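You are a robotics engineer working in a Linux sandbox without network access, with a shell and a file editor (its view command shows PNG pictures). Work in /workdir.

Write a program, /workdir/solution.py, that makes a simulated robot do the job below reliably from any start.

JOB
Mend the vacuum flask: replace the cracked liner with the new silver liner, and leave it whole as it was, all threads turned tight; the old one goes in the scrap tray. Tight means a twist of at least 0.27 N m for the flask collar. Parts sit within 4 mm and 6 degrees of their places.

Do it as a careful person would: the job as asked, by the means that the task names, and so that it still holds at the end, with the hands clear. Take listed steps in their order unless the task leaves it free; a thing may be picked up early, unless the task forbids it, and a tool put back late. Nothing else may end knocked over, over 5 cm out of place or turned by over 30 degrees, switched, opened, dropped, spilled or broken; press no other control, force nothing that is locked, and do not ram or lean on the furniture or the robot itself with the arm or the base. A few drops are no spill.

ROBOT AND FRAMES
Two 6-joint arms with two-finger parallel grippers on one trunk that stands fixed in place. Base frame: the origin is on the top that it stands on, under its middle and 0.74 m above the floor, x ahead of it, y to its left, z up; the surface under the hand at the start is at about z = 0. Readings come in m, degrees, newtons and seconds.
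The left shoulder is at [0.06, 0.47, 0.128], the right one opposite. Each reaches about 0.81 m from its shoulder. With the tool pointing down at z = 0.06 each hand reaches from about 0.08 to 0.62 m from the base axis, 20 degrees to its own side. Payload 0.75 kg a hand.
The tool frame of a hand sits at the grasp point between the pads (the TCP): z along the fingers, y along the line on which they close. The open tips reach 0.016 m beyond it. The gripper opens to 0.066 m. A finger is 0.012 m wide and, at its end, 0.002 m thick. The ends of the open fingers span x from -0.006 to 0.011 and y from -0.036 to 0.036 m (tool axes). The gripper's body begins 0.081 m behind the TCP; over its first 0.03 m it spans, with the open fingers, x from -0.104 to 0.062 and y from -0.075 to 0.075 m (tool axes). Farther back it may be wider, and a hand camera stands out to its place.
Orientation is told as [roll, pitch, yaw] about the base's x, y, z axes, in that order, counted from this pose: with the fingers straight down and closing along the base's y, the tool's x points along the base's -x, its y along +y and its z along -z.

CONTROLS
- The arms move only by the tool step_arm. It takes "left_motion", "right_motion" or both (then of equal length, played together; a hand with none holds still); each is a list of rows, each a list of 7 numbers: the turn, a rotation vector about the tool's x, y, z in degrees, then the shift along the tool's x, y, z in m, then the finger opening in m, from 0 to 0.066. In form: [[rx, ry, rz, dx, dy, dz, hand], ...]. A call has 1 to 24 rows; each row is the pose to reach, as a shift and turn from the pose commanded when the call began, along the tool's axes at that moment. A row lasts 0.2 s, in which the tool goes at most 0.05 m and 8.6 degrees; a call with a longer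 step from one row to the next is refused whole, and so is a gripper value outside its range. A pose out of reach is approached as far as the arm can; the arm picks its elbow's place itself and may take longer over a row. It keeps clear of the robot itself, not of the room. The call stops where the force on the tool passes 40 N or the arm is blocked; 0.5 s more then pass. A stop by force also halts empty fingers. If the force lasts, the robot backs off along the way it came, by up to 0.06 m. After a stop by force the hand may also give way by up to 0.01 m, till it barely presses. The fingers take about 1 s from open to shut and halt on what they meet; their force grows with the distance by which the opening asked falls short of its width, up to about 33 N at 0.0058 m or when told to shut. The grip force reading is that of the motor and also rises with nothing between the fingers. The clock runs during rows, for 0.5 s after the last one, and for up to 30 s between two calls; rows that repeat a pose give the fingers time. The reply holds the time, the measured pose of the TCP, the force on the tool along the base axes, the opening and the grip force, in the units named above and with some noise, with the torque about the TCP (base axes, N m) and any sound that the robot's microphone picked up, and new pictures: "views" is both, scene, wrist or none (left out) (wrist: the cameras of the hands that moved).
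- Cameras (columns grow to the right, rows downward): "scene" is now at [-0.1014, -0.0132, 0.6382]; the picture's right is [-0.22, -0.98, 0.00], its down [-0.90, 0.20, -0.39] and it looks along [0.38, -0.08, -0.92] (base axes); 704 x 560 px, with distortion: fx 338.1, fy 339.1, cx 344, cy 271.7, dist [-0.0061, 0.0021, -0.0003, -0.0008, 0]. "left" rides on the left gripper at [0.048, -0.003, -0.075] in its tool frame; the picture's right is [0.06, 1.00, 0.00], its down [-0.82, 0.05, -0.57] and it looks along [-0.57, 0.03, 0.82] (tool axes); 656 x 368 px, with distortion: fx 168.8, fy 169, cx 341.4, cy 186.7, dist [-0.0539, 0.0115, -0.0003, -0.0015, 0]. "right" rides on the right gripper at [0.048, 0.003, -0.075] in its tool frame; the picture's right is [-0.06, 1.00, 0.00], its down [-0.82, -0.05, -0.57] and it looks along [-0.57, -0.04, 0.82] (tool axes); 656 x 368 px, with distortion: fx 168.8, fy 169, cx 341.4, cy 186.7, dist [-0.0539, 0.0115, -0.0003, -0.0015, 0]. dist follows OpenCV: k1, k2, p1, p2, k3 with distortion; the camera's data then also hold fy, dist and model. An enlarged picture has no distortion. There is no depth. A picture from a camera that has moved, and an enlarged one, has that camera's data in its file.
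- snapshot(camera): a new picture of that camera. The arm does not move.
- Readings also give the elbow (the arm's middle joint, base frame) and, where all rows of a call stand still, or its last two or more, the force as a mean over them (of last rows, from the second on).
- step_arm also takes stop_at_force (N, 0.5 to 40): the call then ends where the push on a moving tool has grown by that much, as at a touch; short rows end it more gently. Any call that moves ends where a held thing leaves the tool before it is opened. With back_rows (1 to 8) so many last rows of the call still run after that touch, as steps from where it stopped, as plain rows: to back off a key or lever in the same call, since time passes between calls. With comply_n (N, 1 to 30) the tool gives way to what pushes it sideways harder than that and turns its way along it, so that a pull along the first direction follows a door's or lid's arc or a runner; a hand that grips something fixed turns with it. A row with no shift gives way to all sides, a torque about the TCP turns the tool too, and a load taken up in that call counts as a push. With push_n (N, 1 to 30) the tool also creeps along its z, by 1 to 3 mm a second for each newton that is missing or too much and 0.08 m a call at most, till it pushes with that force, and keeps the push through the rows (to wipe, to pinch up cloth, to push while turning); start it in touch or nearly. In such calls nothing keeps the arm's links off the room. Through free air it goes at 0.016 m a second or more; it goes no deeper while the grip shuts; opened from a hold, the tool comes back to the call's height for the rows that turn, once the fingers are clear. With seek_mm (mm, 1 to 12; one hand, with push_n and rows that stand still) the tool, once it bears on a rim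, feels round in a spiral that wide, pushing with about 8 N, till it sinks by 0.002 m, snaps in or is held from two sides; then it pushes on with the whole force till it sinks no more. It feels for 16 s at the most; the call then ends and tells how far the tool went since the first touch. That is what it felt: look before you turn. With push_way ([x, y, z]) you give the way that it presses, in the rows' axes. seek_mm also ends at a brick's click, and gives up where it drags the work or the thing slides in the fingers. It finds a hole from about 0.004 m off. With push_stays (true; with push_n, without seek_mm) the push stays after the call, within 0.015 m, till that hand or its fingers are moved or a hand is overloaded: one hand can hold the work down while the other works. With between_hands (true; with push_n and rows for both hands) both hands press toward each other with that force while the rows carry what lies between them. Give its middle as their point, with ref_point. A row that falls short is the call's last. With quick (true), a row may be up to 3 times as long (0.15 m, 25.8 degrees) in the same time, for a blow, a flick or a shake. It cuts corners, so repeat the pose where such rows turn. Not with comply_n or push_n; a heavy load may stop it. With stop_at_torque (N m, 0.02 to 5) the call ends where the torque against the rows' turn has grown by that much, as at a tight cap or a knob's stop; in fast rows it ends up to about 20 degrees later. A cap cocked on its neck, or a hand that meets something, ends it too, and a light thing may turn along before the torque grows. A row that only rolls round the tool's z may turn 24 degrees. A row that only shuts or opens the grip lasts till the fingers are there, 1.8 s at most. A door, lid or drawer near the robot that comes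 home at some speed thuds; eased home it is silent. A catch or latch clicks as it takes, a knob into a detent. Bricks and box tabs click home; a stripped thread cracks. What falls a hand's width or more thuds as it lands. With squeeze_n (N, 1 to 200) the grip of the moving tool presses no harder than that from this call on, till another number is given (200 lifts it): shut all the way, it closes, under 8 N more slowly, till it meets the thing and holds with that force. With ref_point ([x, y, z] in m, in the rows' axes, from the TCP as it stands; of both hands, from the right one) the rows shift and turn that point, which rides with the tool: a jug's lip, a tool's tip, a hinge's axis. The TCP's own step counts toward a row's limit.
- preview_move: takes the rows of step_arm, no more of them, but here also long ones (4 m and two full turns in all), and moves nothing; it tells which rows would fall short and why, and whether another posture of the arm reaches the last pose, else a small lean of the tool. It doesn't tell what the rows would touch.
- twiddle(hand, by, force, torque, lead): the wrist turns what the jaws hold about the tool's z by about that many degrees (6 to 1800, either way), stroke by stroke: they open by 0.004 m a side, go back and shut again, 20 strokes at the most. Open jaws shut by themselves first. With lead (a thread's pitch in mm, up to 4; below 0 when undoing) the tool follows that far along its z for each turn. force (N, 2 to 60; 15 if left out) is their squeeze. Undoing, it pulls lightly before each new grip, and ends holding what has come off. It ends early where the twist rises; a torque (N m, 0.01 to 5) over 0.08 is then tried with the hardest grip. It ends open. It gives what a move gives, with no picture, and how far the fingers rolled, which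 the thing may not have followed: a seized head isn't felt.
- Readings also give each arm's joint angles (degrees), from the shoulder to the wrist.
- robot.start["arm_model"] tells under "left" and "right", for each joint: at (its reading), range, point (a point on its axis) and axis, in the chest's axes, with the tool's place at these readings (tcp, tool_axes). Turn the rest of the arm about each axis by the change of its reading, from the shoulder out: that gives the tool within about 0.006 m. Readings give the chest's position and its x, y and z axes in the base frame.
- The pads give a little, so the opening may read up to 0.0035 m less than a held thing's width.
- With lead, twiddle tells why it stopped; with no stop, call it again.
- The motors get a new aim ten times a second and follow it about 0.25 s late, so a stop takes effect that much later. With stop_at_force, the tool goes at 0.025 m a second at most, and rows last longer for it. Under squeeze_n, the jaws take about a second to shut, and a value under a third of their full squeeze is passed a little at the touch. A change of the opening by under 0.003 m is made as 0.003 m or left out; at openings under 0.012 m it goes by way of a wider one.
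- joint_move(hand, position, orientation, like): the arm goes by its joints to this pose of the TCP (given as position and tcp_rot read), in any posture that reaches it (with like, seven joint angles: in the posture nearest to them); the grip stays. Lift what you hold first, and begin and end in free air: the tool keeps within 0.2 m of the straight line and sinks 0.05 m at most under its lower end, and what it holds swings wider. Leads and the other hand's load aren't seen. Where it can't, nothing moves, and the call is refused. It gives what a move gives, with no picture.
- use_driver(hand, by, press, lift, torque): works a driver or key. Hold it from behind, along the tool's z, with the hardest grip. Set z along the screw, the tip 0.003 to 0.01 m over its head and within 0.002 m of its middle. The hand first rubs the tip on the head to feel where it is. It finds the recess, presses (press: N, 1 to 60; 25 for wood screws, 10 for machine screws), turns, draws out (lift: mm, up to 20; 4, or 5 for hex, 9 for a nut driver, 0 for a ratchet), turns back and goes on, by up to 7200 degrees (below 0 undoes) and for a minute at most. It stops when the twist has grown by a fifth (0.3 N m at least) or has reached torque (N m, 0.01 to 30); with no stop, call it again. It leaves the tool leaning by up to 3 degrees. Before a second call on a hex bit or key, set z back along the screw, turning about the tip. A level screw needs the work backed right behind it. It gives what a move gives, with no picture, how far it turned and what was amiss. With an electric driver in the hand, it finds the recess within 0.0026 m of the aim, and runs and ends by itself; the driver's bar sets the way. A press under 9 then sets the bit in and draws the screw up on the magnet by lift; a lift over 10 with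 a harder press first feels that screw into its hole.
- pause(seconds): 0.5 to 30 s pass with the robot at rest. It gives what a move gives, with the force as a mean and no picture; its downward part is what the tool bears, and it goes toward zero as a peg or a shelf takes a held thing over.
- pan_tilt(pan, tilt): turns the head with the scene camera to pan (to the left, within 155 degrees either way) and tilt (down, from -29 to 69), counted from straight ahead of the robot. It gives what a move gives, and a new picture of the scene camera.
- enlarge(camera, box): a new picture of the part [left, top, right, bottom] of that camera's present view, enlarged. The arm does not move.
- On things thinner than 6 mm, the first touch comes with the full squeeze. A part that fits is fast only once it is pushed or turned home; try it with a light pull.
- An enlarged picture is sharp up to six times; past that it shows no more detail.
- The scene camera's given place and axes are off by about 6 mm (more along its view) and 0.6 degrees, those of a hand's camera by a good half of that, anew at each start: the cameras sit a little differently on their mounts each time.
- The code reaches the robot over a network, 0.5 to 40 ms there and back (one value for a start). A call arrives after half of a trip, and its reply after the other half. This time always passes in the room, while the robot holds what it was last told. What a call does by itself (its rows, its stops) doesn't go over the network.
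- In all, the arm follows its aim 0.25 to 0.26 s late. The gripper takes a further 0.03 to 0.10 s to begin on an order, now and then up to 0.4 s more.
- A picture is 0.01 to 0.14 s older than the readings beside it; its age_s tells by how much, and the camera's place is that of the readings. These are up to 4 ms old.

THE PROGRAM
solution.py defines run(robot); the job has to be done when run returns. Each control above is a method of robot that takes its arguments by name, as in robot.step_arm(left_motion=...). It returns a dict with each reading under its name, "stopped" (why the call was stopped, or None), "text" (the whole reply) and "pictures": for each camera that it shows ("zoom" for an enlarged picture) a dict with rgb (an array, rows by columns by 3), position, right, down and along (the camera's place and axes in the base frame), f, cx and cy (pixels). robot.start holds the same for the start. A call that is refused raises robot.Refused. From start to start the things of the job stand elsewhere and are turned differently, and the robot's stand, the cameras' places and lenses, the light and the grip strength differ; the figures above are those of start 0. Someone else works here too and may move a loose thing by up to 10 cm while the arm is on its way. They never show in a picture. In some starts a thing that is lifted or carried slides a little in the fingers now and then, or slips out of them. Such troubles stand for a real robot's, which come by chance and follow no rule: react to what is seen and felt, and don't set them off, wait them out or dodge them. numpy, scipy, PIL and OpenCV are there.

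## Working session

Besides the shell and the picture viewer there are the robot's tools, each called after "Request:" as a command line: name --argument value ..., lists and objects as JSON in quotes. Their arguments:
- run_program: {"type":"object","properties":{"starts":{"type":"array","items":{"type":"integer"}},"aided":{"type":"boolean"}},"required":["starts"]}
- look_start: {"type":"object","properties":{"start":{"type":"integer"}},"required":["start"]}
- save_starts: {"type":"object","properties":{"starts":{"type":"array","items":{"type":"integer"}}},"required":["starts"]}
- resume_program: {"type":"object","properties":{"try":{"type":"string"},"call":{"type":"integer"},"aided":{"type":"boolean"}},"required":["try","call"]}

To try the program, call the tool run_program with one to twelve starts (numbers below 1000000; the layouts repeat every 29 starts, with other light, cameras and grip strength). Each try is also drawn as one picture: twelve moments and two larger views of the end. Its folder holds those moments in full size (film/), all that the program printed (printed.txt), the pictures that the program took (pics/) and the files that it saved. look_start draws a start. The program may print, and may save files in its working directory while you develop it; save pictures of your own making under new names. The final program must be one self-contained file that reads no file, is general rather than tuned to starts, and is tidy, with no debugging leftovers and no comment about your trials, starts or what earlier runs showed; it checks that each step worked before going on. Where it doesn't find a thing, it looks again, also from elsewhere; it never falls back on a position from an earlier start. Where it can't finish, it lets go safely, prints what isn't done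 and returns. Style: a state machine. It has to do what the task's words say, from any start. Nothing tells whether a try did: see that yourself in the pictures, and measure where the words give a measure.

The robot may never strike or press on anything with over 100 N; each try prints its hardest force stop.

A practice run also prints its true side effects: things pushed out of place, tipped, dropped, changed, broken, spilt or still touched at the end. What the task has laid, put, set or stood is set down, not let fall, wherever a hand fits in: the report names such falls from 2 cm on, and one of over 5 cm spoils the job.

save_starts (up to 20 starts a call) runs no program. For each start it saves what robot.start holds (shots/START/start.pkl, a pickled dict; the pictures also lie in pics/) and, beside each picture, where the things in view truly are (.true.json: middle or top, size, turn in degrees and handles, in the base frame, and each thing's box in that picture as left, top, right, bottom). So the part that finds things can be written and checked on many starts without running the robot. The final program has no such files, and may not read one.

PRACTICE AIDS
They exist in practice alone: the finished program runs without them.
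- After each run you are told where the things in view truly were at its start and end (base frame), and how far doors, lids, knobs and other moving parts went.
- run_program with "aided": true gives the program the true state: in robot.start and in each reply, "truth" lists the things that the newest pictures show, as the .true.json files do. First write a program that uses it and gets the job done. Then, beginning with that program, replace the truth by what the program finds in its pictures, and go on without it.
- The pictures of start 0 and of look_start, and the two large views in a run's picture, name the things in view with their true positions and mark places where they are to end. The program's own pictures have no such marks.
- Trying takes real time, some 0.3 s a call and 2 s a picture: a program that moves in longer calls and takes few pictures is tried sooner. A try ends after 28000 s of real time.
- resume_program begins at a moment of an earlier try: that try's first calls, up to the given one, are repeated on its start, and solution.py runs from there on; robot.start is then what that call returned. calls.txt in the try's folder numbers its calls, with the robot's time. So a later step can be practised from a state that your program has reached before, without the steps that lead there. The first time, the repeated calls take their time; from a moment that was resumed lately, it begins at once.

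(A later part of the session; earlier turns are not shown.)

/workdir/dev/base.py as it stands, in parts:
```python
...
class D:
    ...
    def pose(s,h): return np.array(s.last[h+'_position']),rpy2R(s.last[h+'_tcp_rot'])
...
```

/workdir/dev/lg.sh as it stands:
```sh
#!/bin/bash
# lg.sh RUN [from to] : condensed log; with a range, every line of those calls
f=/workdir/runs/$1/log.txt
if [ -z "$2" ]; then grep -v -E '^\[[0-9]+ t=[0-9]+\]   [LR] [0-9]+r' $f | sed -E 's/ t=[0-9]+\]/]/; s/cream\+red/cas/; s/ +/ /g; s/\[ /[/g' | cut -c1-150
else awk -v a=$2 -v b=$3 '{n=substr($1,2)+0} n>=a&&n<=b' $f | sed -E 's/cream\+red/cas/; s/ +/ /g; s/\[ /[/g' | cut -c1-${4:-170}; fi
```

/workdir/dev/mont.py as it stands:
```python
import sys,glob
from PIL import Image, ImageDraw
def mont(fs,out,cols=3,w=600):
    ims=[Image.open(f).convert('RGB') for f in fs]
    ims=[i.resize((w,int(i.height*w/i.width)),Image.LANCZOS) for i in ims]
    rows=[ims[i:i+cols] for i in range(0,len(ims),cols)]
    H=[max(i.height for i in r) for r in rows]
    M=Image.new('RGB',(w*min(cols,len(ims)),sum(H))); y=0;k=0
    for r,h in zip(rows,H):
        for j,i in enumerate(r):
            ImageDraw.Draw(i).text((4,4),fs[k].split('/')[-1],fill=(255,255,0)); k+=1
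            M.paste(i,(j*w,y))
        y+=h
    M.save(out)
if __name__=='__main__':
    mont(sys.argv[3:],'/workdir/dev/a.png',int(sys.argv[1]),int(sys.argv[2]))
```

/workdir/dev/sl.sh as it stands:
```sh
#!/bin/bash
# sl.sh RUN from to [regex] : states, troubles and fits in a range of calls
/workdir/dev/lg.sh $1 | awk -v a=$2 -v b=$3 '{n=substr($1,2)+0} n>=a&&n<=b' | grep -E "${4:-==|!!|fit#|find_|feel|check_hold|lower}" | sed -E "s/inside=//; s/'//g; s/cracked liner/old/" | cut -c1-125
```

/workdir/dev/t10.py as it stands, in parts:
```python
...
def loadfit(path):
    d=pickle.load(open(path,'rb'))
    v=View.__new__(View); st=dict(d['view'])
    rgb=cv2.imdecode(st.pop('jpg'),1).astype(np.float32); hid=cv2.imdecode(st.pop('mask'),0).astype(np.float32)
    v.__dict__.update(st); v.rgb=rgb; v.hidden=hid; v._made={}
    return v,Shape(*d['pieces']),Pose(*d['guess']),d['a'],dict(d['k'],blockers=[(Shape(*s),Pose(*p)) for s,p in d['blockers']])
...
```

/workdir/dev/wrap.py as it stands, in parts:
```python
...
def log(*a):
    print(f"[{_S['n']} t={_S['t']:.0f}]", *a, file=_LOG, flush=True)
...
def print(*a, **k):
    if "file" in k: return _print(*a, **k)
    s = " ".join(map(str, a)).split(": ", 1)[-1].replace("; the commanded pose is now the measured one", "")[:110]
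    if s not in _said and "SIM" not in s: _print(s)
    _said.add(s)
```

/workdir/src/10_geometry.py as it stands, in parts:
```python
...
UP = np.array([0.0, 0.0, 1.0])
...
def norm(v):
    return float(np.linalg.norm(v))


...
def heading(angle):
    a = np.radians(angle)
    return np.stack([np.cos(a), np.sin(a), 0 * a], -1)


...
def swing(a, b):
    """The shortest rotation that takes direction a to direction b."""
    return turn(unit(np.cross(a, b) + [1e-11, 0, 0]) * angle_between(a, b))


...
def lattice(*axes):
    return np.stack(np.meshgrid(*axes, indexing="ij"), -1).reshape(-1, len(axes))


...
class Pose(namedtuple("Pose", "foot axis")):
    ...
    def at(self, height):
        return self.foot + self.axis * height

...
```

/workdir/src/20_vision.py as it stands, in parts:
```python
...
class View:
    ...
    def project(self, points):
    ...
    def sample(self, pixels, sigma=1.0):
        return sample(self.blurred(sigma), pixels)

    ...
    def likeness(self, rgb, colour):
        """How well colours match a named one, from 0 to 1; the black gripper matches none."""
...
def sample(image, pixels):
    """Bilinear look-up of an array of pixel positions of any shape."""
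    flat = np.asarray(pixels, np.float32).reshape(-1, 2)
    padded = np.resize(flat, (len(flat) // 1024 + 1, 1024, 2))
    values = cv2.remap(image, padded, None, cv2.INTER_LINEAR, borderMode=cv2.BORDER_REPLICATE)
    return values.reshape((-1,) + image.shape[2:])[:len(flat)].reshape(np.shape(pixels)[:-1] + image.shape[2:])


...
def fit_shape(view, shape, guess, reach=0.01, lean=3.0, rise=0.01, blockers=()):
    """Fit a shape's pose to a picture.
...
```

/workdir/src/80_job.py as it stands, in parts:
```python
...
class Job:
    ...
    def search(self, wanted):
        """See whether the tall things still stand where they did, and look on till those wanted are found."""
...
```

Request:
run_program --starts '[117,119,120,121,122,123,124,125,126,128,130,132]' --aided true

```text
start 117: the program ran to its end; ended at 1277 s after 810 calls; force stops 0; side effects: none; picture: runs/063_start117/film.png
truly, at the start (base frame, m): flask casing middle [0.212, -0.095, 0.068], turned -6.0 degrees; new silver liner middle [0.192, -0.197, 0.088], turned 172.0 degrees; flask collar middle [0.187, -0.092, 0.157], turned -6.0 degrees; flask cup middle [0.187, -0.092, 0.194], turned -6.0 degrees; scrap top [0.098, 0.218, 0.004], turned -84.0 degrees; leaflet middle [0.463, -0.01, 0.133], turned -76.0 degrees; liner holder middle [0.202, -0.3, 0.02], turned -90.0 degrees; scrap tray middle [0.098, 0.218, 0.02], turned -84.0 degrees
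truly, at the end (base frame, m): flask casing middle [0.139, -0.108, 0.068], turned 64.0 degrees; new silver liner middle [0.128, -0.129, 0.1], turned 177.0 degrees; flask collar middle [0.128, -0.13, 0.157], turned -109.0 degrees; flask cup middle [0.128, -0.13, 0.194], turned 72.0 degrees; cracked liner middle [0.119, 0.217, 0.092], turned 75.0 degrees; scrap top [0.098, 0.218, 0.004], turned -84.0 degrees; liner holder middle [0.202, -0.3, 0.02], turned -90.0 degrees; scrap tray middle [0.098, 0.218, 0.02], turned -84.0 degrees
The flask is mended, and the cracked liner is in the scrap tray.

start 119: the program ran to its end; ended at 1255 s after 803 calls; force stops 0; side effects: none; picture: runs/063_start119/film.png
truly, at the start (base frame, m): flask casing middle [0.093, -0.133, 0.068], turned -143.0 degrees; new silver liner middle [0.14, 0.019, 0.088], turned -12.0 degrees; flask collar middle [0.113, -0.118, 0.157], turned -143.0 degrees; flask cup middle [0.113, -0.118, 0.194], turned -143.0 degrees; scrap top [0.199, 0.226, 0.004], turned -62.0 degrees; liner holder middle [0.152, -0.3, 0.02], turned -90.0 degrees; leaflet middle [0.451, -0.048, 0.133], turned -88.0 degrees; scrap tray middle [0.199, 0.226, 0.02], turned -62.0 degrees
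truly, at the end (base frame, m): flask casing middle [0.102, -0.103, 0.068], turned 46.0 degrees; flask collar middle [0.085, -0.122, 0.157], turned 59.0 degrees; flask cup middle [0.085, -0.122, 0.194], turned 56.0 degrees; cracked liner middle [0.199, 0.22, 0.092], turned 87.0 degrees; liner holder middle [0.152, -0.3, 0.02], turned -90.0 degrees; scrap tray middle [0.199, 0.226, 0.02], turned -62.0 degrees
the collar is not where it should be.
The flask is mended, and the cracked liner is in the scrap tray.

start 120: the program ran to its end; ended at 849 s after 498 calls; force stops 0; side effects: none; picture: runs/063_start120/film.png
truly, at the start (base frame, m): flask casing middle [0.229, -0.088, 0.068], turned -58.0 degrees; new silver liner middle [0.328, -0.229, 0.088], turned -3.0 degrees; flask collar middle [0.215, -0.067, 0.157], turned -58.0 degrees; flask cup middle [0.215, -0.067, 0.194], turned -58.0 degrees; scrap top [0.187, 0.226, 0.004], turned -58.0 degrees; leaflet middle [0.498, -0.021, 0.133], turned -85.0 degrees; scrap tray middle [0.187, 0.226, 0.02], turned -58.0 degrees; liner holder middle [0.202, -0.3, 0.02], turned -90.0 degrees
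truly, at the end (base frame, m): flask casing middle [0.179, -0.109, 0.068], turned 62.0 degrees; new silver liner middle [0.328, -0.229, 0.088], turned -3.0 degrees; rubber seal middle [0.167, -0.132, 0.16], turned 61.0 degrees; cork middle [0.24, -0.172, 0.018], turned -36.0 degrees; flask collar middle [0.167, -0.132, 0.157], turned 62.0 degrees; flask cup middle [0.018, -0.203, 0.024], turned 90.0 degrees; cracked liner middle [0.167, -0.131, 0.1], turned 61.0 degrees; scrap top [0.187, 0.226, 0.004], turned -58.0 degrees; liner holder middle [0.202, -0.3, 0.02], turned -90.0 degrees; scrap tray middle [0.187, 0.226, 0.02], turned -58.0 degrees
the fingers did not close on the cork.
the new liner is not in the flask; the cup is not in the flask; the cracked liner is not in the scrap tray.

start 121: the program ran to its end; ended at 1539 s after 965 calls; force stops 0; side effects: vf cracked was dropped, not set down; picture: runs/063_start121/film.png
truly, at the start (base frame, m): flask casing middle [0.233, -0.012, 0.068], turned -133.0 degrees; new silver liner middle [0.089, -0.197, 0.088], turned 85.0 degrees; flask collar middle [0.25, 0.006, 0.157], turned -133.0 degrees; flask cup middle [0.25, 0.006, 0.194], turned -133.0 degrees; scrap top [0.086, 0.206, 0.004], turned -100.0 degrees; leaflet middle [0.466, 0.017, 0.133], turned -85.0 degrees; liner holder middle [0.202, -0.25, 0.02], turned -90.0 degrees; scrap tray middle [0.086, 0.206, 0.02], turned -100.0 degrees
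truly, at the end (base frame, m): flask casing middle [0.156, -0.056, 0.068], turned 61.0 degrees; flask collar middle [0.144, -0.078, 0.157], turned -107.0 degrees; flask cup middle [0.144, -0.078, 0.194], turned 46.0 degrees; cracked liner middle [0.045, 0.133, 0.055], turned 95.0 degrees; scrap top [0.08, 0.204, 0.004], turned -102.0 degrees; liner holder middle [0.209, -0.268, 0.02], turned -90.0 degrees; scrap tray middle [0.08, 0.204, 0.02], turned -102.0 degrees
the cork is not where it should be.
The flask is mended, and the cracked liner is in the scrap tray.

start 122: the program ran to its end; ended at 1174 s after 772 calls; force stops 0; side effects: none; picture: runs/063_start122/film.png
truly, at the start (base frame, m): flask casing middle [0.211, -0.104, 0.068], turned -108.0 degrees; new silver liner middle [0.199, -0.387, 0.088], turned 11.0 degrees; flask collar middle [0.219, -0.08, 0.157], turned -108.0 degrees; flask cup middle [0.219, -0.08, 0.194], turned -108.0 degrees; scrap top [0.151, 0.214, 0.004], turned -61.0 degrees; leaflet middle [0.419, -0.177, 0.133], turned -85.0 degrees; liner holder middle [0.152, -0.3, 0.02], turned -90.0 degrees
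truly, at the end (base frame, m): flask casing middle [0.167, -0.09, 0.068], turned 64.0 degrees; flask collar middle [0.156, -0.113, 0.157], turned -158.0 degrees; flask cup middle [0.156, -0.113, 0.194], turned 70.0 degrees; cracked liner middle [0.128, 0.219, 0.092], turned 75.0 degrees; liner holder middle [0.152, -0.3, 0.02], turned -90.0 degrees; leaflet middle [0.419, -0.177, 0.133], turned -85.0 degrees; scrap tray middle [0.151, 0.214, 0.02], turned -61.0 degrees
The flask is mended, and the cracked liner is in the scrap tray.

start 123: the program ran to its end; ended at 780 s after 458 calls; force stops 0; side effects: none; picture: runs/063_start123/film.png
truly, at the start (base frame, m): flask casing middle [0.142, -0.03, 0.068], turned -110.0 degrees; new silver liner middle [0.059, -0.165, 0.088], turned -15.0 degrees; flask collar middle [0.151, -0.006, 0.157], turned -110.0 degrees; flask cup middle [0.151, -0.006, 0.194], turned -110.0 degrees; scrap top [0.173, 0.236, 0.004], turned -73.0 degrees; leaflet middle [0.435, 0.022, 0.133], turned -91.0 degrees; scrap tray middle [0.173, 0.236, 0.02], turned -73.0 degrees; liner holder middle [0.152, -0.3, 0.02], turned -90.0 degrees
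truly, at the end (base frame, m): flask casing middle [0.211, -0.092, 0.068], turned 74.0 degrees; new silver liner middle [0.059, -0.165, 0.088], turned -15.0 degrees; rubber seal middle [0.204, -0.117, 0.16], turned 74.0 degrees; cork middle [0.188, -0.214, 0.018], turned -85.0 degrees; flask collar middle [0.204, -0.116, 0.157], turned 74.0 degrees; flask cup middle [0.304, -0.264, 0.024], turned 5.0 degrees; cracked liner middle [0.204, -0.117, 0.1], turned 74.0 degrees; scrap top [0.173, 0.236, 0.004], turned -73.0 degrees; liner holder middle [0.152, -0.3, 0.02], turned -90.0 degrees; scrap tray middle [0.173, 0.236, 0.02], turned -73.0 degrees
the fingers did not close on the cork.
the new liner is not in the flask; the cup is not in the flask; the cracked liner is not in the scrap tray.

start 124: the program ran to its end; ended at 830 s after 462 calls; force stops 0; side effects: none; picture: runs/063_start124/film.png
truly, at the start (base frame, m): flask casing middle [0.221, -0.061, 0.068], turned -58.0 degrees; new silver liner middle [0.335, -0.252, 0.088], turned 162.0 degrees; flask collar middle [0.208, -0.04, 0.157], turned -58.0 degrees; flask cup middle [0.208, -0.04, 0.194], turned -58.0 degrees; scrap top [0.08, 0.207, 0.004], turned -96.0 degrees; leaflet middle [0.442, 0.06, 0.133], turned -93.0 degrees; liner holder middle [0.202, -0.25, 0.02], turned -90.0 degrees; scrap tray middle [0.08, 0.207, 0.02], turned -96.0 degrees
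truly, at the end (base frame, m): flask casing middle [0.098, -0.118, 0.068], turned 55.0 degrees; new silver liner middle [0.335, -0.252, 0.088], turned 162.0 degrees; rubber seal middle [0.083, -0.139, 0.16], turned 55.0 degrees; cork middle [0.276, -0.272, 0.018], turned -14.0 degrees; flask collar middle [0.083, -0.139, 0.157], turned 55.0 degrees; flask cup middle [0.32, -0.379, 0.024], turned -3.0 degrees; cracked liner middle [0.083, -0.139, 0.1], turned 55.0 degrees; scrap top [0.08, 0.207, 0.004], turned -96.0 degrees; liner holder middle [0.202, -0.25, 0.02], turned -90.0 degrees; scrap tray middle [0.08, 0.207, 0.02], turned -96.0 degrees
the fingers did not close on the cork.
the new liner is not in the flask; the cup is not in the flask; the cracked liner is not in the scrap tray.

start 125: the program ran to its end; ended at 1393 s after 895 calls; force stops 0; side effects: none; picture: runs/063_start125/film.png
truly, at the start (base frame, m): flask casing middle [0.196, -0.123, 0.068], turned -92.0 degrees; new silver liner middle [0.027, -0.218, 0.088], turned 73.0 degrees; flask collar middle [0.197, -0.098, 0.157], turned -92.0 degrees; flask cup middle [0.197, -0.098, 0.194], turned -92.0 degrees; scrap top [0.033, 0.193, 0.004], turned -92.0 degrees; leaflet middle [0.402, -0.03, 0.133], turned -79.0 degrees; liner holder middle [0.152, -0.3, 0.02], turned -90.0 degrees
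truly, at the end (base frame, m): flask casing middle [0.178, -0.114, 0.068], turned 65.0 degrees; new silver liner middle [0.027, -0.218, 0.088], turned 73.0 degrees; rubber seal middle [0.167, -0.136, 0.16], turned 65.0 degrees; cork middle [0.298, -0.318, 0.018], turned 17.0 degrees; flask collar middle [0.241, -0.195, 0.033], turned 90.0 degrees; flask cup middle [0.31, -0.213, 0.024], turned -156.0 degrees; cracked liner middle [0.167, -0.136, 0.1], turned 65.0 degrees; scrap top [0.033, 0.193, 0.004], turned -92.0 degrees; liner holder middle [0.146, -0.309, 0.02], turned -95.0 degrees
neither arm can get at the collar.
the new liner is not in the flask; the collar is not in the flask; the cork is not in the flask; the cup is no

start 126: the program ran to its end; ended at 1318 s after 826 calls; force stops 0; side effects: none; picture: runs/063_start126/film.png
truly, at the start (base frame, m): flask casing middle [0.186, -0.062, 0.068], turned -133.0 degrees; new silver liner middle [-0.032, -0.1, 0.088], turned 104.0 degrees; flask collar middle [0.204, -0.044, 0.157], turned -133.0 degrees; flask cup middle [0.204, -0.044, 0.194], turned -133.0 degrees; scrap top [0.265, 0.279, 0.004], turned -111.0 degrees; leaflet middle [0.431, -0.145, 0.133], turned -84.0 degrees; scrap tray middle [0.265, 0.279, 0.02], turned -111.0 degrees; liner holder middle [0.152, -0.25, 0.02], turned -90.0 degrees
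truly, at the end (base frame, m): flask casing middle [0.128, -0.049, 0.068], turned 47.0 degrees; flask collar middle [0.111, -0.067, 0.157], turned -87.0 degrees; flask cup middle [0.111, -0.067, 0.194], turned -180.0 degrees; cracked liner middle [0.261, 0.302, 0.092], turned 105.0 degrees; scrap top [0.265, 0.279, 0.004], turned -111.0 degrees; scrap tray middle [0.265, 0.279, 0.02], turned -111.0 degrees; liner holder middle [0.152, -0.25, 0.02], turned -90.0 degrees; leaflet middle [0.431, -0.145, 0.133], turned -84.0 degrees
the cup is not where it should be.
The flask is mended, and the cracked liner is in the scrap tray.

start 128: the program ran to its end; ended at 761 s after 429 calls; force stops 0; side effects: none; picture: runs/063_start128/film.png
truly, at the start (base frame, m): flask casing middle [0.185, 0.059, 0.068], turned 7.0 degrees; new silver liner middle [-0.011, 0.17, 0.088], turned -74.0 degrees; flask collar middle [0.16, 0.056, 0.157], turned 7.0 degrees; flask cup middle [0.16, 0.056, 0.194], turned 7.0 degrees; scrap top [0.156, -0.151, 0.004], turned 83.0 degrees; scrap tray middle [0.156, -0.151, 0.02], turned 83.0 degrees; liner holder middle [0.098, 0.25, 0.02], turned 90.0 degrees
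truly, at the end (base frame, m): flask casing middle [0.211, 0.087, 0.068], turned -77.0 degrees; new silver liner middle [-0.011, 0.17, 0.088], turned -74.0 degrees; rubber seal middle [0.205, 0.112, 0.16], turned -77.0 degrees; cork middle [0.225, 0.371, 0.018], turned -133.0 degrees; flask collar middle [0.205, 0.111, 0.157], turned -77.0 degrees; flask cup middle [0.24, 0.261, 0.024], turned -78.0 degrees; cracked liner middle [0.206, 0.111, 0.1], turned -77.0 degrees; scrap top [0.156, -0.151, 0.004], turned 83.0 degrees; liner holder middle [0.098, 0.25, 0.02], turned 90.0 degrees; scrap tray middle [0.156, -0.151, 0.02], turned 83.0 degrees
the cup does not show in the fingers.
the fingers did not close on the cork.
the new liner is not in the flask; the cup is not in the flask; the cracked liner is not in the scrap tray.

start 130: the program ran to its end; ended at 850 s after 489 calls; force stops 0; side effects: vf cork on the floor; picture: runs/063_start130/film.png
truly, at the start (base frame, m): flask casing middle [0.114, 0.03, 0.068], turned 81.0 degrees; new silver liner middle [-0.023, 0.141, 0.088], turned 81.0 degrees; flask collar middle [0.11, 0.005, 0.157], turned 81.0 degrees; flask cup middle [0.11, 0.005, 0.194], turned 81.0 degrees; scrap top [0.18, -0.225, 0.004], turned 95.0 degrees; scrap tray middle [0.18, -0.225, 0.02], turned 95.0 degrees
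truly, at the end (base frame, m): flask casing middle [0.149, 0.118, 0.068], turned -63.0 degrees; new silver liner middle [-0.023, 0.141, 0.088], turned 81.0 degrees; rubber seal middle [0.138, 0.141, 0.16], turned -63.0 degrees; cork middle [0.492, 0.65, -0.722], turned -33.0 degrees; flask collar middle [0.138, 0.141, 0.157], turned -63.0 degrees; flask cup middle [0.216, 0.28, 0.024], turned -36.0 degrees; cracked liner middle [0.138, 0.14, 0.1], turned -63.0 degrees; scrap top [0.18, -0.225, 0.004], turned 95.0 degrees; scrap tray middle [0.18, -0.225, 0.02], turned 95.0 degrees; liner holder middle [0.048, 0.3, 0.02], turned 90.0 degrees; red sign middle [0.206, -0.78, 0.09], turned 90.0 degrees
the fingers did not close on the cork.
the new liner is not in the flask; the cup is not in the flask; the cracked liner is not in the scrap tray.

start 132: the program ran to its end; ended at 940 s after 543 calls; force stops 0; side effects: none; picture: runs/063_start132/film.png
truly, at the start (base frame, m): flask casing middle [0.091, -0.125, 0.068], turned -102.0 degrees; new silver liner middle [0.286, -0.438, 0.032], turned 34.0 degrees; flask collar middle [0.096, -0.1, 0.157], turned -102.0 degrees; flask cup middle [0.096, -0.1, 0.194], turned -102.0 degrees; scrap top [0.214, 0.206, 0.004], turned -76.0 degrees; liner holder middle [0.189, -0.281, 0.02], turned -64.0 degrees; leaflet middle [0.443, -0.023, 0.133], turned -86.0 degrees; scrap tray middle [0.214, 0.206, 0.02], turned -76.0 degrees
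truly, at the end (base frame, m): flask casing middle [0.096, -0.113, 0.068], turned 61.0 degrees; new silver liner middle [0.283, -0.163, 0.088], turned -70.0 degrees; rubber seal middle [0.083, -0.135, 0.16], turned 61.0 degrees; cork middle [0.118, -0.21, 0.018], turned 29.0 degrees; flask collar middle [0.083, -0.135, 0.157], turned 61.0 degrees; flask cup middle [-0.038, -0.22, 0.024], turned 135.0 degrees; cracked liner middle [0.083, -0.135, 0.1], turned 61.0 degrees; scrap top [0.214, 0.206, 0.004], turned -76.0 degrees; liner holder middle [0.189, -0.281, 0.02], turned -63.0 degrees; scrap tray middle [0.214, 0.206, 0.02], turned -76.0 degrees
the fingers did not close on the cork.
the new liner is not in the flask; the cup is not in the flask; the cracked liner is not in the scrap tray.
```

```bash
cd /workdir; for n in 117 119 120 121 122 123 124 125 126 128 130 132; do echo "== $n"; grep -E "SIMULATED|TROUBLE" runs/063_start$n/log.txt | cut -c1-120 | head -5; done
```

```text
== 117
[717 t=1130] !! SIMULATED SLIP cup [ 268.  -204.5  260.7]
[719 t=1132] !! TROUBLE SIM the held thing left the tool
== 119
[501 t=824] !! TROUBLE the collar is not where it should be
== 120
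[141 t=237] !! SIMULATED SLIP cork [ 242.4 -241.9  297. ]
[143 t=240] !! TROUBLE SIM the held thing left the tool
[169 t=283] !! TROUBLE the fingers did not close on the cork
[192 t=317] !! TROUBLE the fingers did not close on the cork
[243 t=407] !! TROUBLE the fingers did not close on the cork
== 121
[360 t=602] !! SIMULATED SLIP cracked liner [113.8 111.  318.2]
[362 t=604] !! TROUBLE SIM the held thing left the tool
[431 t=730] !! SIMULATED SLIP new liner [ 104.  -143.2  345.5]
[433 t=733] !! TROUBLE SIM the held thing left the tool
[467 t=811] !! TROUBLE the cork is not where it should be
== 122
== 123
[130 t=219] !! SIMULATED SLIP cork [ 201.2 -141.4  267.6]
[132 t=221] !! TROUBLE SIM the held thing left the tool
[164 t=270] !! TROUBLE the fingers did not close on the cork
[188 t=308] !! TROUBLE the fingers did not close on the cork
[227 t=380] !! TROUBLE the fingers did not close on the cork
== 124
[134 t=236] !! SIMULATED SLIP cork [ 277.2 -269.4  305.2]
[136 t=238] !! TROUBLE SIM the held thing left the tool
[163 t=280] !! TROUBLE the fingers did not close on the cork
[185 t=314] !! TROUBLE the fingers did not close on the cork
[228 t=396] !! TROUBLE the fingers did not close on the cork
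== 125
[95 t=165] !! SIMULATED SLIP cup [ 167.5 -191.7  298.3]
[97 t=168] !! TROUBLE SIM the held thing left the tool
[257 t=431] !! SIMULATED SLIP collar [ 183.9 -200.4  337.8]
[259 t=434] !! TROUBLE SIM the held thing left the tool
[340 t=590] !! TROUBLE neither arm can get at the collar
== 126
[106 t=186] !! SIMULATED SLIP cup [ 292.  -166.2  148.3]
[108 t=188] !! TROUBLE SIM the held thing left the tool
[279 t=487] !! SIMULATED SLIP seal [  86.7 -107.2  243.1]
[281 t=491] !! TROUBLE SIM the held thing left the tool
[731 t=1168] !! TROUBLE the cup is not where it should be
== 128
[92 t=168] !! TROUBLE the cup does not show in the fingers
[136 t=236] !! SIMULATED SLIP cork [247.3 160.8 270.9]
[138 t=238] !! TROUBLE SIM the held thing left the tool
[166 t=292] !! TROUBLE the fingers did not close on the cork
[208 t=370] !! TROUBLE the fingers did not close on the cork
== 130
[137 t=242] !! SIMULATED SLIP cork [204.6 436.2 385. ]
[139 t=244] !! TROUBLE SIM the held thing left the tool
[171 t=293] !! TROUBLE the fingers did not close on the cork
[194 t=327] !! TROUBLE the fingers did not close on the cork
[240 t=412] !! TROUBLE the fingers did not close on the cork
== 132
[189 t=326] !! SIMULATED SLIP cork [ 106.5 -175.8  299. ]
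[191 t=328] !! TROUBLE SIM the held thing left the tool
[221 t=385] !! TROUBLE the fingers did not close on the cork
[244 t=421] !! TROUBLE the fingers did not close on the cork
[298 t=514] !! TROUBLE the fingers did not close on the cork
```

```bash
cd /workdir && dev/sl.sh 063_start120 100 260 | cut -c1-170 | head -70
```

```text
[103] > feel short -0.2 off [0.2 0.8 0.2]
[104] fit#23 red top=[163.1 -140.1 266.3] d=[1. -0.4 -0.1] ax=[-0.2 -1.6] sup=0.56 sc=0.65
[104] > check_hold cup touch@[2.1 -0.3 7.5] tilt [1.5 -0.2]
[106] fit#24 red top=[19.7 -198.9 69. ] d=[0.1 0. 0.6] ax=[-0.4 1.1] sup=0.64 sc=0.62
[106] > check_hold cup touch@[2.4 -0.4 6.9] tilt [0.4 -0.2]
[110] > feel short 1.5 off [0.2 -0.3 1.5]
[110] > lower short -0.5 target [20. -200. 0.]
[119] > feel short 2.7 off [0.2 0.9 -2.7]
[119] == SURVEY [old, seal, collar, cork]
[122] fit#25 None top=[328.3 -231. 176.5] d=[-1. 0.7 0.5] ax=[-0.4 0.3] sup=0.77 sc=0.68
[122] > find_part new liner True [329.3 -231.8 -0. ]
[122] == TAKE_OFF [old, seal, collar, cork]
[127] fit#26 cas+cream+cork top=[163.8 -139. 206.6] d=[1.9 1.5 -0.6] ax=[0.4 -0.1] sup=0.86 sc=0.73
[131] fit#27 cas+cream+cork top=[163.7 -138.5 206.5] d=[-0.1 0.4 -0.1] ax=[0.3 0. ] sup=0.86 sc=0.70
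[134] > feel short -0.2 off [-0.1 -1.4 -0.2]
[139] > feel short 0.4 off [-0.1 -0.3 -0.4]
[140] fit#28 cork top=[164.3 -139.8 236.9] d=[0.6 -0.9 0.9] ax=[-0.1 -0.8] sup=0.89 sc=0.70
[140] > check_hold cork touch@[1.8 -0.5 5.8] tilt [1. -0.4]
[141] !! SIMULATED SLIP cork [242.4 -241.9 297. ]
[143] !! TROUBLE SIM the held thing left the tool
[143] == RECOVER [old, seal, collar]
[148] == SURVEY [old, seal, collar, cork]
[151] fit#29 None top=[328.2 -231. 176.6] d=[-1.1 0.8 0.6] ax=[-0.4 0.3] sup=0.81 sc=0.72
[151] > find_part new liner True [329.3 -231.8 -0. ]
[152] fit#30 red top=[18.7 -202.3 42.8] d=[-1.6 -2. -3.7] ax=[-0.1 0.2] sup=0.84 sc=0.82
[152] > find_part cup True [20.3 -200.3 -0.5]
[152] == INSPECT [old, seal, collar, cork]
[155] fit#31 cork top=[163.6 -140.9 197.6] d=[-0.1 -2.4 -8.9] ax=[-0.8 -0. ] sup=0.78 sc=0.83
[155] fit#32 cork top=[164.4 -141.8 204. ] d=[0.7 -3.3 -19.4] ax=[0.9 -0.7] sup=0.80 sc=0.76
[155] fit#33 cork top=[164.4 -141.9 204.5] d=[0.7 -3.3 -35.9] ax=[1.1 0.5] sup=0.80 sc=0.56
[155] == SURVEY [old, seal, collar, cork]
[158] fit#34 None top=[328.3 -231. 176.5] d=[-0.9 0.7 0.5] ax=[-0.3 0.3] sup=0.80 sc=0.72
[158] > find_part new liner True [329.3 -231.8 -0. ]
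[158] == TAKE_OFF [old, seal, collar, cork]
[162] fit#35 cas+cream+cork top=[163.5 -138.1 207.3] d=[-0.2 0.4 0.8] ax=[0.1 -0.1] sup=0.70 sc=0.59
[164] fit#36 cas+cream+cork top=[163.4 -138.2 207.7] d=[-0.1 -0.1 0.4] ax=[0. -0.] sup=0.61 sc=0.56
[167] > feel short 0.6 off [-0.6 0.1 0.6]
[169] !! TROUBLE the fingers did not close on the cork
[169] == RECOVER [old, seal, collar, cork]
[174] == SURVEY [old, seal, collar, cork]
[177] fit#37 None top=[328.2 -231. 176.6] d=[-1.1 0.8 0.6] ax=[-0.4 0.3] sup=0.80 sc=0.73
[177] > find_part new liner True [329.3 -231.8 -0. ]
[178] fit#38 red top=[18.7 -202.3 42.9] d=[-1.6 -2. -3.6] ax=[-0.1 0.2] sup=0.84 sc=0.84
[178] > find_part cup True [20.3 -200.3 -0.5]
[178] == TAKE_OFF [old, seal, collar, cork]
[182] fit#39 cas+cream+cork top=[163.2 -139.2 207.1] d=[-0.1 -1. -0.6] ax=[0.1 -0.3] sup=0.65 sc=0.70
[187] fit#40 cas+cream+cork top=[163.4 -139.6 207.2] d=[0.2 -0.3 0.1] ax=[0.2 -0.3] sup=0.70 sc=0.64
[190] > feel short -1.8 off [-0.9 -0.9 -1.8]
[192] !! TROUBLE the fingers did not close on the cork
[192] == RECOVER [old, seal, collar, cork]
[201] == SURVEY [old, seal, collar, cork]
[204] fit#41 cas+orange+cream+cork top=[162.2 -140.9 207.1] d=[-1.2 -1.3 -0.1] ax=[-0.4 0.4] sup=0.66 sc=0.65
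[204] > find_flask True [163.4 -139.6 -0.8] 60.0
[205] fit#42 None top=[328.2 -231. 176.6] d=[-1.1 0.8 0.6] ax=[-0.4 0.3] sup=0.79 sc=0.73
[205] > find_part new liner True [329.3 -231.8 -0. ]
[206] fit#43 red top=[18.7 -202.3 42.8] d=[-1.6 -2. -3.6] ax=[-0.1 0.2] sup=0.86 sc=0.83
[206] > find_part cup True [20.3 -200.3 -0.5]
[206] == INSPECT [old, seal, collar, cork]
[210] fit#44 cork top=[165.7 -137.4 197. ] d=[2.3 2.1 -10.2] ax=[0.1 -0.3] sup=0.68 sc=0.86
[210] fit#45 cork top=[166.3 -136.9 201.3] d=[2.8 2.7 -22.8] ax=[-2.8 -7. ] sup=0.65 sc=0.78
[210] fit#46 cork top=[166.7 -136.8 203.5] d=[3.3 2.8 -37.7] ax=[-8.9 1.4] sup=0.74 sc=0.59
[210] == SURVEY [old, seal, collar, cork]
[214] fit#47 cas+orange+cream+cork top=[162.2 -140.9 207.1] d=[-1.2 -1.3 -0.1] ax=[-0.5 0.4] sup=0.67 sc=0.65
[214] > find_flask True [163.4 -139.6 -0.8] 60.0
[215] fit#48 None top=[328.2 -230.9 176.7] d=[-1.1 0.8 0.7] ax=[-0.4 0.3] sup=0.80 sc=0.72
[215] > find_part new liner True [329.3 -231.8 -0. ]
[215] == STEADY [old, seal, collar, cork]
[218] fit#49 cas+cream+cork top=[164.6 -140.3 207.9] d=[1.1 -0.7 0.7] ax=[-0.2 -0.2] sup=0.77 sc=0.62
[222] fit#50 cas+cream+cork top=[164.6 -140.5 207.8] d=[0.1 -0.2 -0.1] ax=[-0.3 -0.3] sup=0.76 sc=0.64
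[228] == TAKE_OFF [old, seal, collar, cork]
```

```bash
cd /workdir && python3 dev/mont.py 3 520 runs/063_start120/fit031.jpg runs/063_start120/fit033.jpg runs/063_start120/fit035.jpg runs/063_start120/fit026.jpg runs/063_start120/fit044.jpg runs/063_start120/fit041.jpg; cat dev/t10.py; grep -n "fit_shape" dev/wrap.py
```

```text
exec(open('/workdir/dev/vt.py').read())
import pickle
def loadfit(path):
    d=pickle.load(open(path,'rb'))
    v=View.__new__(View); st=dict(d['view'])
    rgb=cv2.imdecode(st.pop('jpg'),1).astype(np.float32); hid=cv2.imdecode(st.pop('mask'),0).astype(np.float32)
    v.__dict__.update(st); v.rgb=rgb; v.hidden=hid; v._made={}
    return v,Shape(*d['pieces']),Pose(*d['guess']),d['a'],dict(d['k'],blockers=[(Shape(*s),Pose(*p)) for s,p in d['blockers']])
if __name__=='__main__':
    v,shape,guess,a,k=loadfit('runs/035_start9/fit035.pkl')
    y=unit(v.axes[0]*[1,1,0]); x=np.cross(y,UP)
    for sy in (1,.97,.95,.93):
        for sx in (1,1.02,1.04):
            S=np.eye(3)+(1/sy-1)*np.outer(y,y)+(1/sx-1)*np.outer(x,x)
            w=copy(v); w.origin=guess.foot+S@(v.origin-guess.foot); w.axes=v.axes@np.linalg.inv(S)
            f=fit_shape(w,shape,guess,*a,**k)
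            print(sy,sx,np.round((f.pose.foot-guess.foot)*1000,1),np.round(np.degrees(f.pose.axis[:2]),1),round(f.support,2),round(f.score,2))
27:_fit = fit_shape
28:def fit_shape(view, shape, guess, *a, **k):
```

View /workdir/dev/a.png

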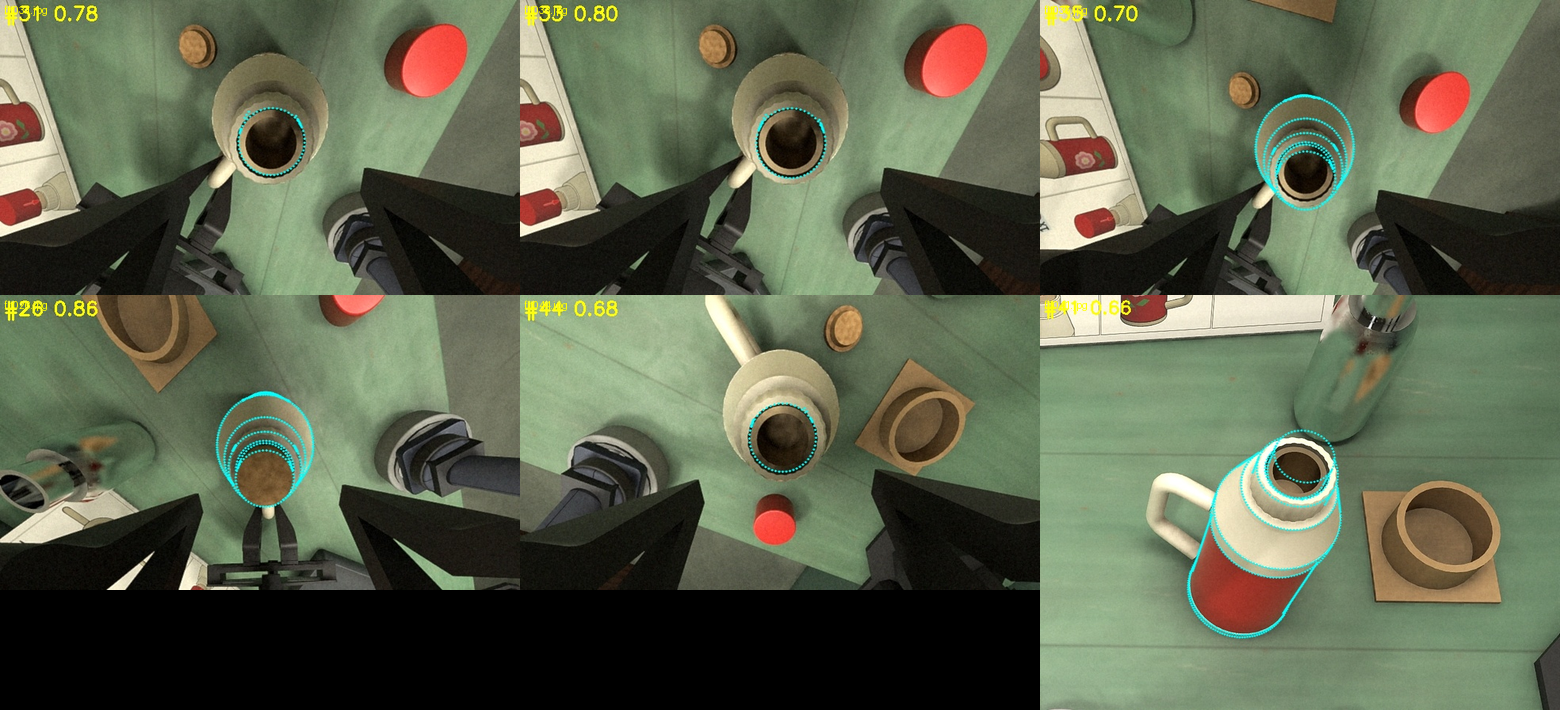

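```bash
cd /workdir && cat > dev/t15.py <<'EOF'
exec(open('/workdir/dev/t10.py').read().split("if __name__")[0])
import re,glob,sys
def face(v,pose,top,R):
    disc=lattice(*[np.linspace(-0.65,0.65,11)]*2,[0.0]); disc=disc[np.linalg.norm(disc,axis=1)<=0.66]
    fr=swing(UP,pose.axis)
    px=v.project(pose.at(top)+disc@fr.T*R); rim=v.project(pose.at(top)+heading(np.arange(0,360,15))@fr.T*R*0.9)
    c=v.sample(px,2.0); r=v.sample(rim,1.5)
    return np.mean(v.likeness(c,'cork')), np.percentile(c.mean(-1),25)/np.median(r.mean(-1)), np.median(c.mean(-1))
for f in sorted(glob.glob('runs/06[23]_start*/log.txt')):
    run=f[:-8]; state=''; n=0; m0=0
    for l in open(f):
        if '==' in l: state=l.split('==')[1].split()[0]
        m=re.search(r'fit#(\d+) (\S+) top=.*sup=(\S+) sc=(\S+)',l)
        if not m: continue
        if m[2]=='cork' and state=='INSPECT' and n<4:
            n+=1; v,shape,guess,a,k=loadfit(f'{run}/fit{int(m[1]):03d}.pkl'); fit=fit_shape(v,shape,guess,*a,**k)
            print(run[5:],'FALSE',m[1],m[3],m[4],np.round(face(v,fit.pose,0.0355,0.0175),2))
        elif m[2]=='cas+cream+cork' and n==0 and m0<1 or (m[2]=='cas+cream+cork' and state=='PUT_ON' and m0<2):
            m0+=1; v,shape,guess,a,k=loadfit(f'{run}/fit{int(m[1]):03d}.pkl'); fit=fit_shape(v,shape,guess,*a,**k)
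            print(run[5:],'true',state,m[1],m[3],m[4],np.round(face(v,fit.pose,0.2075,0.0175),2))
EOF
python3 dev/t15.py 2>&1 | cut -c1-110
```

```text
063_start120 FALSE 31 0.78 0.83 [ 0.3  0.1 12.6]
063_start120 FALSE 32 0.80 0.76 [ 0.3  0.1 12.9]
063_start120 FALSE 33 0.80 0.56 [ 0.3  0.1 23.8]
063_start120 FALSE 44 0.68 0.86 [ 0.7  0.3 24.9]
063_start123 FALSE 31 0.78 0.88 [ 1.   0.5 40.1]
063_start123 FALSE 32 0.78 0.78 [ 1.   0.5 40.1]
063_start123 FALSE 33 0.31 0.35 [ 0.7  0.6 52.4]
063_start123 FALSE 44 0.93 0.68 [ 0.5  0.1 18.4]
063_start124 FALSE 31 0.76 0.74 [ 0.5  0.2 17.2]
063_start124 FALSE 32 0.79 0.68 [ 0.5  0.2 17.2]
063_start124 FALSE 33 0.76 0.51 [ 0.4  0.2 35.1]
063_start124 FALSE 44 0.91 0.84 [ 0.7  0.3 29.6]
063_start128 FALSE 37 0.70 0.82 [ 1.   0.6 47.9]
063_start128 FALSE 38 0.66 0.71 [ 1.   0.6 47.3]
063_start128 FALSE 39 0.33 0.32 [ 0.7  0.6 58.3]
063_start128 FALSE 46 0.91 0.93 [ 0.8  0.2 33.2]
063_start130 FALSE 31 0.97 0.69 [ 0.3  0.1 11.9]
063_start130 FALSE 32 0.96 0.63 [ 0.3  0.1 12.2]
063_start130 FALSE 33 0.37 0.27 [ 0.3  0.1 44.2]
063_start130 FALSE 44 0.54 0.85 [ 1.   0.6 41.3]
063_start132 FALSE 48 0.87 0.80 [ 0.8  0.4 24.3]
063_start132 FALSE 49 0.86 0.83 [ 0.8  0.4 24.3]
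063_start132 FALSE 50 0.83 0.60 [ 0.8  0.4 24.3]
063_start132 FALSE 61 0.59 0.68 [ 0.1  0.1 10.2]
```

```bash
cd /workdir && dev/sl.sh 063_start125 257 345 '==|TROUBLE|find_|SIM|set_down|lower' | cut -c1-140 | head -40; echo; dev/sl.sh 063_start121 358 400 | cut -c1-150 | head -30; echo; dev/sl.sh 063_start128 78 110 | cut -c1-150
```

```text
[257] !! SIMULATED SLIP collar [183.9 -200.4 337.8]
[259] !! TROUBLE SIM the held thing left the tool
[259] == RECOVER [old, seal]
[264] == SURVEY [old, seal, collar]
[268] > find_part new liner True [26.8 -215.2 -0. ]
[269] > find_part cork True [300. -319.6 -0.9]
[270] > find_part cup True [309.9 -207.9 -0. ]
[270] == INSPECT [old, seal, collar]
[274] == SURVEY [old, seal]
[277] > find_part new liner True [26.8 -215.2 -0. ]
[286] > find_part collar False None
[300] > find_part collar False None
[310] > find_part collar False None
[321] > find_part collar False None
[332] > find_part collar False None
[339] > find_part collar True [465.1 -335.9 44. ]
[340] == MAKE_HANDY [old, seal]
[340] !! TROUBLE neither arm can get at the collar
[340] == RECOVER [old, seal]

[358] > feel short 2.5 off [-0.2 -0.4 -2.5]
[359] fit#54 tarnish top=[149.3 -87.4 320.5] d=[-2. -0.5 -0.4] ax=[0.3 -0.6] sup=0.85 sc=0.70
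[359] > check_hold old touch@[2.5 -0.6 7.3] tilt [-40.6 -0.3]
[360] !! SIMULATED SLIP old [113.8 111. 318.2]
[362] !! TROUBLE SIM the held thing left the tool
[362] == RECOVER []
[372] == SURVEY [old]
[376] fit#55 cas top=[153.9 -82.2 138.8] d=[4.7 4.6 3.4] ax=[-0.9 -0.2] sup=0.68 sc=0.71
[376] > find_flask True [149.2 -86.8 0.4] 68.0
[377] fit#56 None top=[67.3 -205.9 178.1] d=[6.9 -10.2 -0.8] ax=[-0.3 -0.3] sup=0.87 sc=0.80
[377] > find_part new liner True [60.4 -195.7 2.9]
[378] fit#57 orange top=[452. -361.3 10.9] d=[10.9 -1.1 -2.5] ax=[-0.3 -0.4] sup=0.86 sc=0.89
[378] > find_part seal True [441.1 -360.3 1.4]
[379] fit#58 cream top=[328.8 -401.6 66.6] d=[9.3 -1.2 0.6] ax=[-0.2 -0.5] sup=0.76 sc=0.81
[379] > find_part collar True [319.5 -400.5 -0.9]
[380] fit#59 cork top=[331.1 -142.1 33.8] d=[10.1 -3. -0.3] ax=[0.1 -0.3] sup=0.98 sc=0.92
[380] > find_part cork True [320.9 -139.1 -1.9]
[381] fit#60 red top=[368.7 -281.6 45.4] d=[8.3 -3.1 0.4] ax=[-0.3 -0.4] sup=0.97 sc=0.93
[381] > find_part cup True [360.4 -278.5 -2. ]
[381] == INSPECT [old]
[384] fit#61 tarnish top=[148.9 -93.2 187. ] d=[-0.3 -6.4 -1.4] ax=[-0.1 -0.1] sup=0.00 sc=0.14
[384] fit#62 tarnish top=[148.9 -87.5 204.2] d=[-0.2 -0.7 -1.3] ax=[2.5 4. ] sup=0.08 sc=0.12
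[384] fit#63 tarnish top=[142.6 -92. 219.6] d=[-6.6 -5.2 -2.8] ax=[-0.9 -0.6] sup=0.03 sc=0.18
[386] fit#64 tarnish top=[144.7 -88.4 189.2] d=[-4.4 -1.6 0.8] ax=[-0.1 0. ] sup=0.02 sc=0.03
[386] fit#65 tarnish top=[140.6 -83.1 206. ] d=[-8.5 3.7 0.5] ax=[-1.9 -4.5] sup=0.11 sc=0.05
[386] fit#66 tarnish top=[142.9 -79.7 222. ] d=[-6.3 7.1 -0.4] ax=[-1.2 -3.3] sup=0.11 sc=0.05
[386] == SURVEY []
[389] fit#67 cas top=[153.9 -82.2 138.8] d=[4.7 4.6 3.4] ax=[-0.9 -0.2] sup=0.68 sc=0.71
[389] > find_flask True [149.2 -86.8 0.4] 68.0
[390] fit#68 tarnish top=[237.1 -315.7 187.9] d=[-12.9 10.3 11.9] ax=[-1. 1.] sup=0.27 sc=0.26

[78] fit#22 cas+cream+red top=[203. 118.6 215.8] d=[-0.2 0.2 0. ] ax=[-0.4 0.6] sup=0.79 sc=0.73
[83] > feel short -0.3 off [0.5 -0.8 -0.3]
[91] > feel short 0.4 off [0.7 -0.9 -0.4]
[92] fit#23 red top=[204.1 114.8 262.5] d=[0.4 -2.9 -2.9] ax=[-2. 0.2] sup=0.46 sc=0.54
[92] fit#24 red top=[203.4 118.4 274.1] d=[3. -4.9 10.1] ax=[-12.2 20.4] sup=0.57 sc=0.56
[92] fit#25 red top=[204.2 114.6 260.8] d=[2.1 -5.9 -4.3] ax=[-3.4 3.2] sup=0.39 sc=0.59
[92] fit#26 red top=[204.5 116.6 265.3] d=[0.8 -1.1 -0.1] ax=[1.1 -1.9] sup=0.49 sc=0.50
[92] fit#27 red top=[204.4 116.6 265.8] d=[-1. 1.8 0.8] ax=[1.3 -2.9] sup=0.51 sc=0.46
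[92] fit#28 red top=[209.8 110.8 265.4] d=[2.8 -1.3 1.4] ax=[7.7 -12.7] sup=0.30 sc=0.32
[92] !! TROUBLE the cup does not show in the fingers
[92] == RECOVER [old, seal, collar, cork]
[94] > feel short -0.1 off [0. -0.2 0.1]
[97] fit#29 red top=[240.6 259.8 67.5] d=[0.2 -0.9 0.1] ax=[1.3 -2.9] sup=0.73 sc=0.68
[97] > check_hold cup touch@[3.1 -0.3 7. ] tilt [-2.9 -0.3]
[101] > feel short 1.5 off [0.4 -0.8 1.4]
[101] > lower short -0.6 target [240. 260. 0.]
[110] > feel short 1.9 off [0. -0.4 -1.8]
```

```bash
cd /workdir && sed -i 's/cas+cream+cork/cream+red+cream+cork/g; s/and n<4/and n<0/' dev/t15.py && python3 dev/t15.py 2>&1 | cut -c1-110 | awk '{print $1,$3,$(NF-2),$(NF-1),$NF}' | paste - - - ; dev/sl.sh 063_start125 277 345 'fit#' | awk '{print}' | grep -E "sup=0.[4-9]" | cut -c1-130
```

```text
062_start100 TAKE_OFF 1. 1.1 113.2]	062_start100 PUT_ON 1. 1. 118.7]	062_start101 TAKE_OFF 1. 1. 139.5]
062_start101 PUT_ON 1. 1. 131.1]	062_start102 TAKE_OFF 1. 0.9 68.1]	062_start102 PUT_ON 0.9 70. ]
062_start103 TAKE_OFF 1. 0.9 69.4]	062_start103 PUT_ON 1. 1. 93.3]	062_start104 TAKE_OFF 1. 0.9 98.1]
062_start104 PUT_ON 1. 0.9 95.7]	062_start105 TAKE_OFF 1. 1. 98.6]	062_start105 PUT_ON 1. 1. 105.4]
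062_start106 TAKE_OFF 1. 0.9 73.2]	062_start106 PUT_ON 1. 1. 72.1]	062_start116 TAKE_OFF 1. 0.8 92.7]
062_start116 PUT_ON 0.8 101. ]	062_start118 TAKE_OFF 1. 0.9 72.3]	062_start118 PUT_ON 1. 1. 103.]
062_start89 TAKE_OFF 1. 0.9 65.7]	062_start89 PUT_ON 1.1 97. ]	062_start98 TAKE_OFF 0.9 77. ]
062_start98 PUT_ON 1. 1. 105.6]	062_start99 TAKE_OFF 1. 1. 125.9]	062_start99 PUT_ON 1. 1. 118.5]
063_start117 TAKE_OFF 1. 0.9 66.9]	063_start117 PUT_ON 0.8 55. ]	063_start119 TAKE_OFF 1. 0.9 82.3]
063_start119 PUT_ON 1. 1. 122.1]	063_start120 TAKE_OFF 1. 1. 63.]	063_start121 TAKE_OFF 1. 0.9 91.7]
063_start121 PUT_ON 1. 1. 143.]	063_start122 TAKE_OFF 1. 0.9 90.5]	063_start122 PUT_ON 1. 1. 86.]
063_start123 TAKE_OFF 1. 0.9 96.5]	063_start124 TAKE_OFF 1. 0.9 71.2]	063_start125 STEADY 0.8 79. ]
063_start126 TAKE_OFF 1. 0.8 81.6]	063_start126 PUT_ON 1. 1. 115.8]	063_start128 TAKE_OFF 1. 0.8 100.8]
063_start130 TAKE_OFF 1. 1. 127.7]	063_start132 TAKE_OFF 1. 0.9 69.3]	
[277] fit#74 None top=[26.6 -215.3 176.2] d=[-0.1 -0.1 0.2] ax=[-0. -0.1] sup=0.84 sc=0.73
[284] fit#81 cream top=[275.5 -190.3 14.5] d=[-2.4 5.7 -8.8] ax=[53.6 8.4] sup=0.43 sc=0.38
[298] fit#90 cream top=[272.7 -190.9 15.2] d=[1.9 5.1 -8.1] ax=[53.5 8.5] sup=0.43 sc=0.39
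[300] fit#92 cream top=[562.6 -228.8 7.4] d=[22.3 -5.6 -15.9] ax=[14.1 53.8] sup=0.40 sc=0.38
[308] fit#99 cream top=[276.9 -189.9 16. ] d=[-1. 6.1 -7.3] ax=[53.6 8.5] sup=0.48 sc=0.42
[321] fit#110 cream top=[583.6 39. 20.7] d=[3.9 4.2 -2.6] ax=[6.6 55.8] sup=0.43 sc=0.30
[339] fit#124 cream top=[510.5 -249.7 47.4] d=[-7.1 -11.6 24.1] ax=[47.1 22.3] sup=0.74 sc=0.63
```

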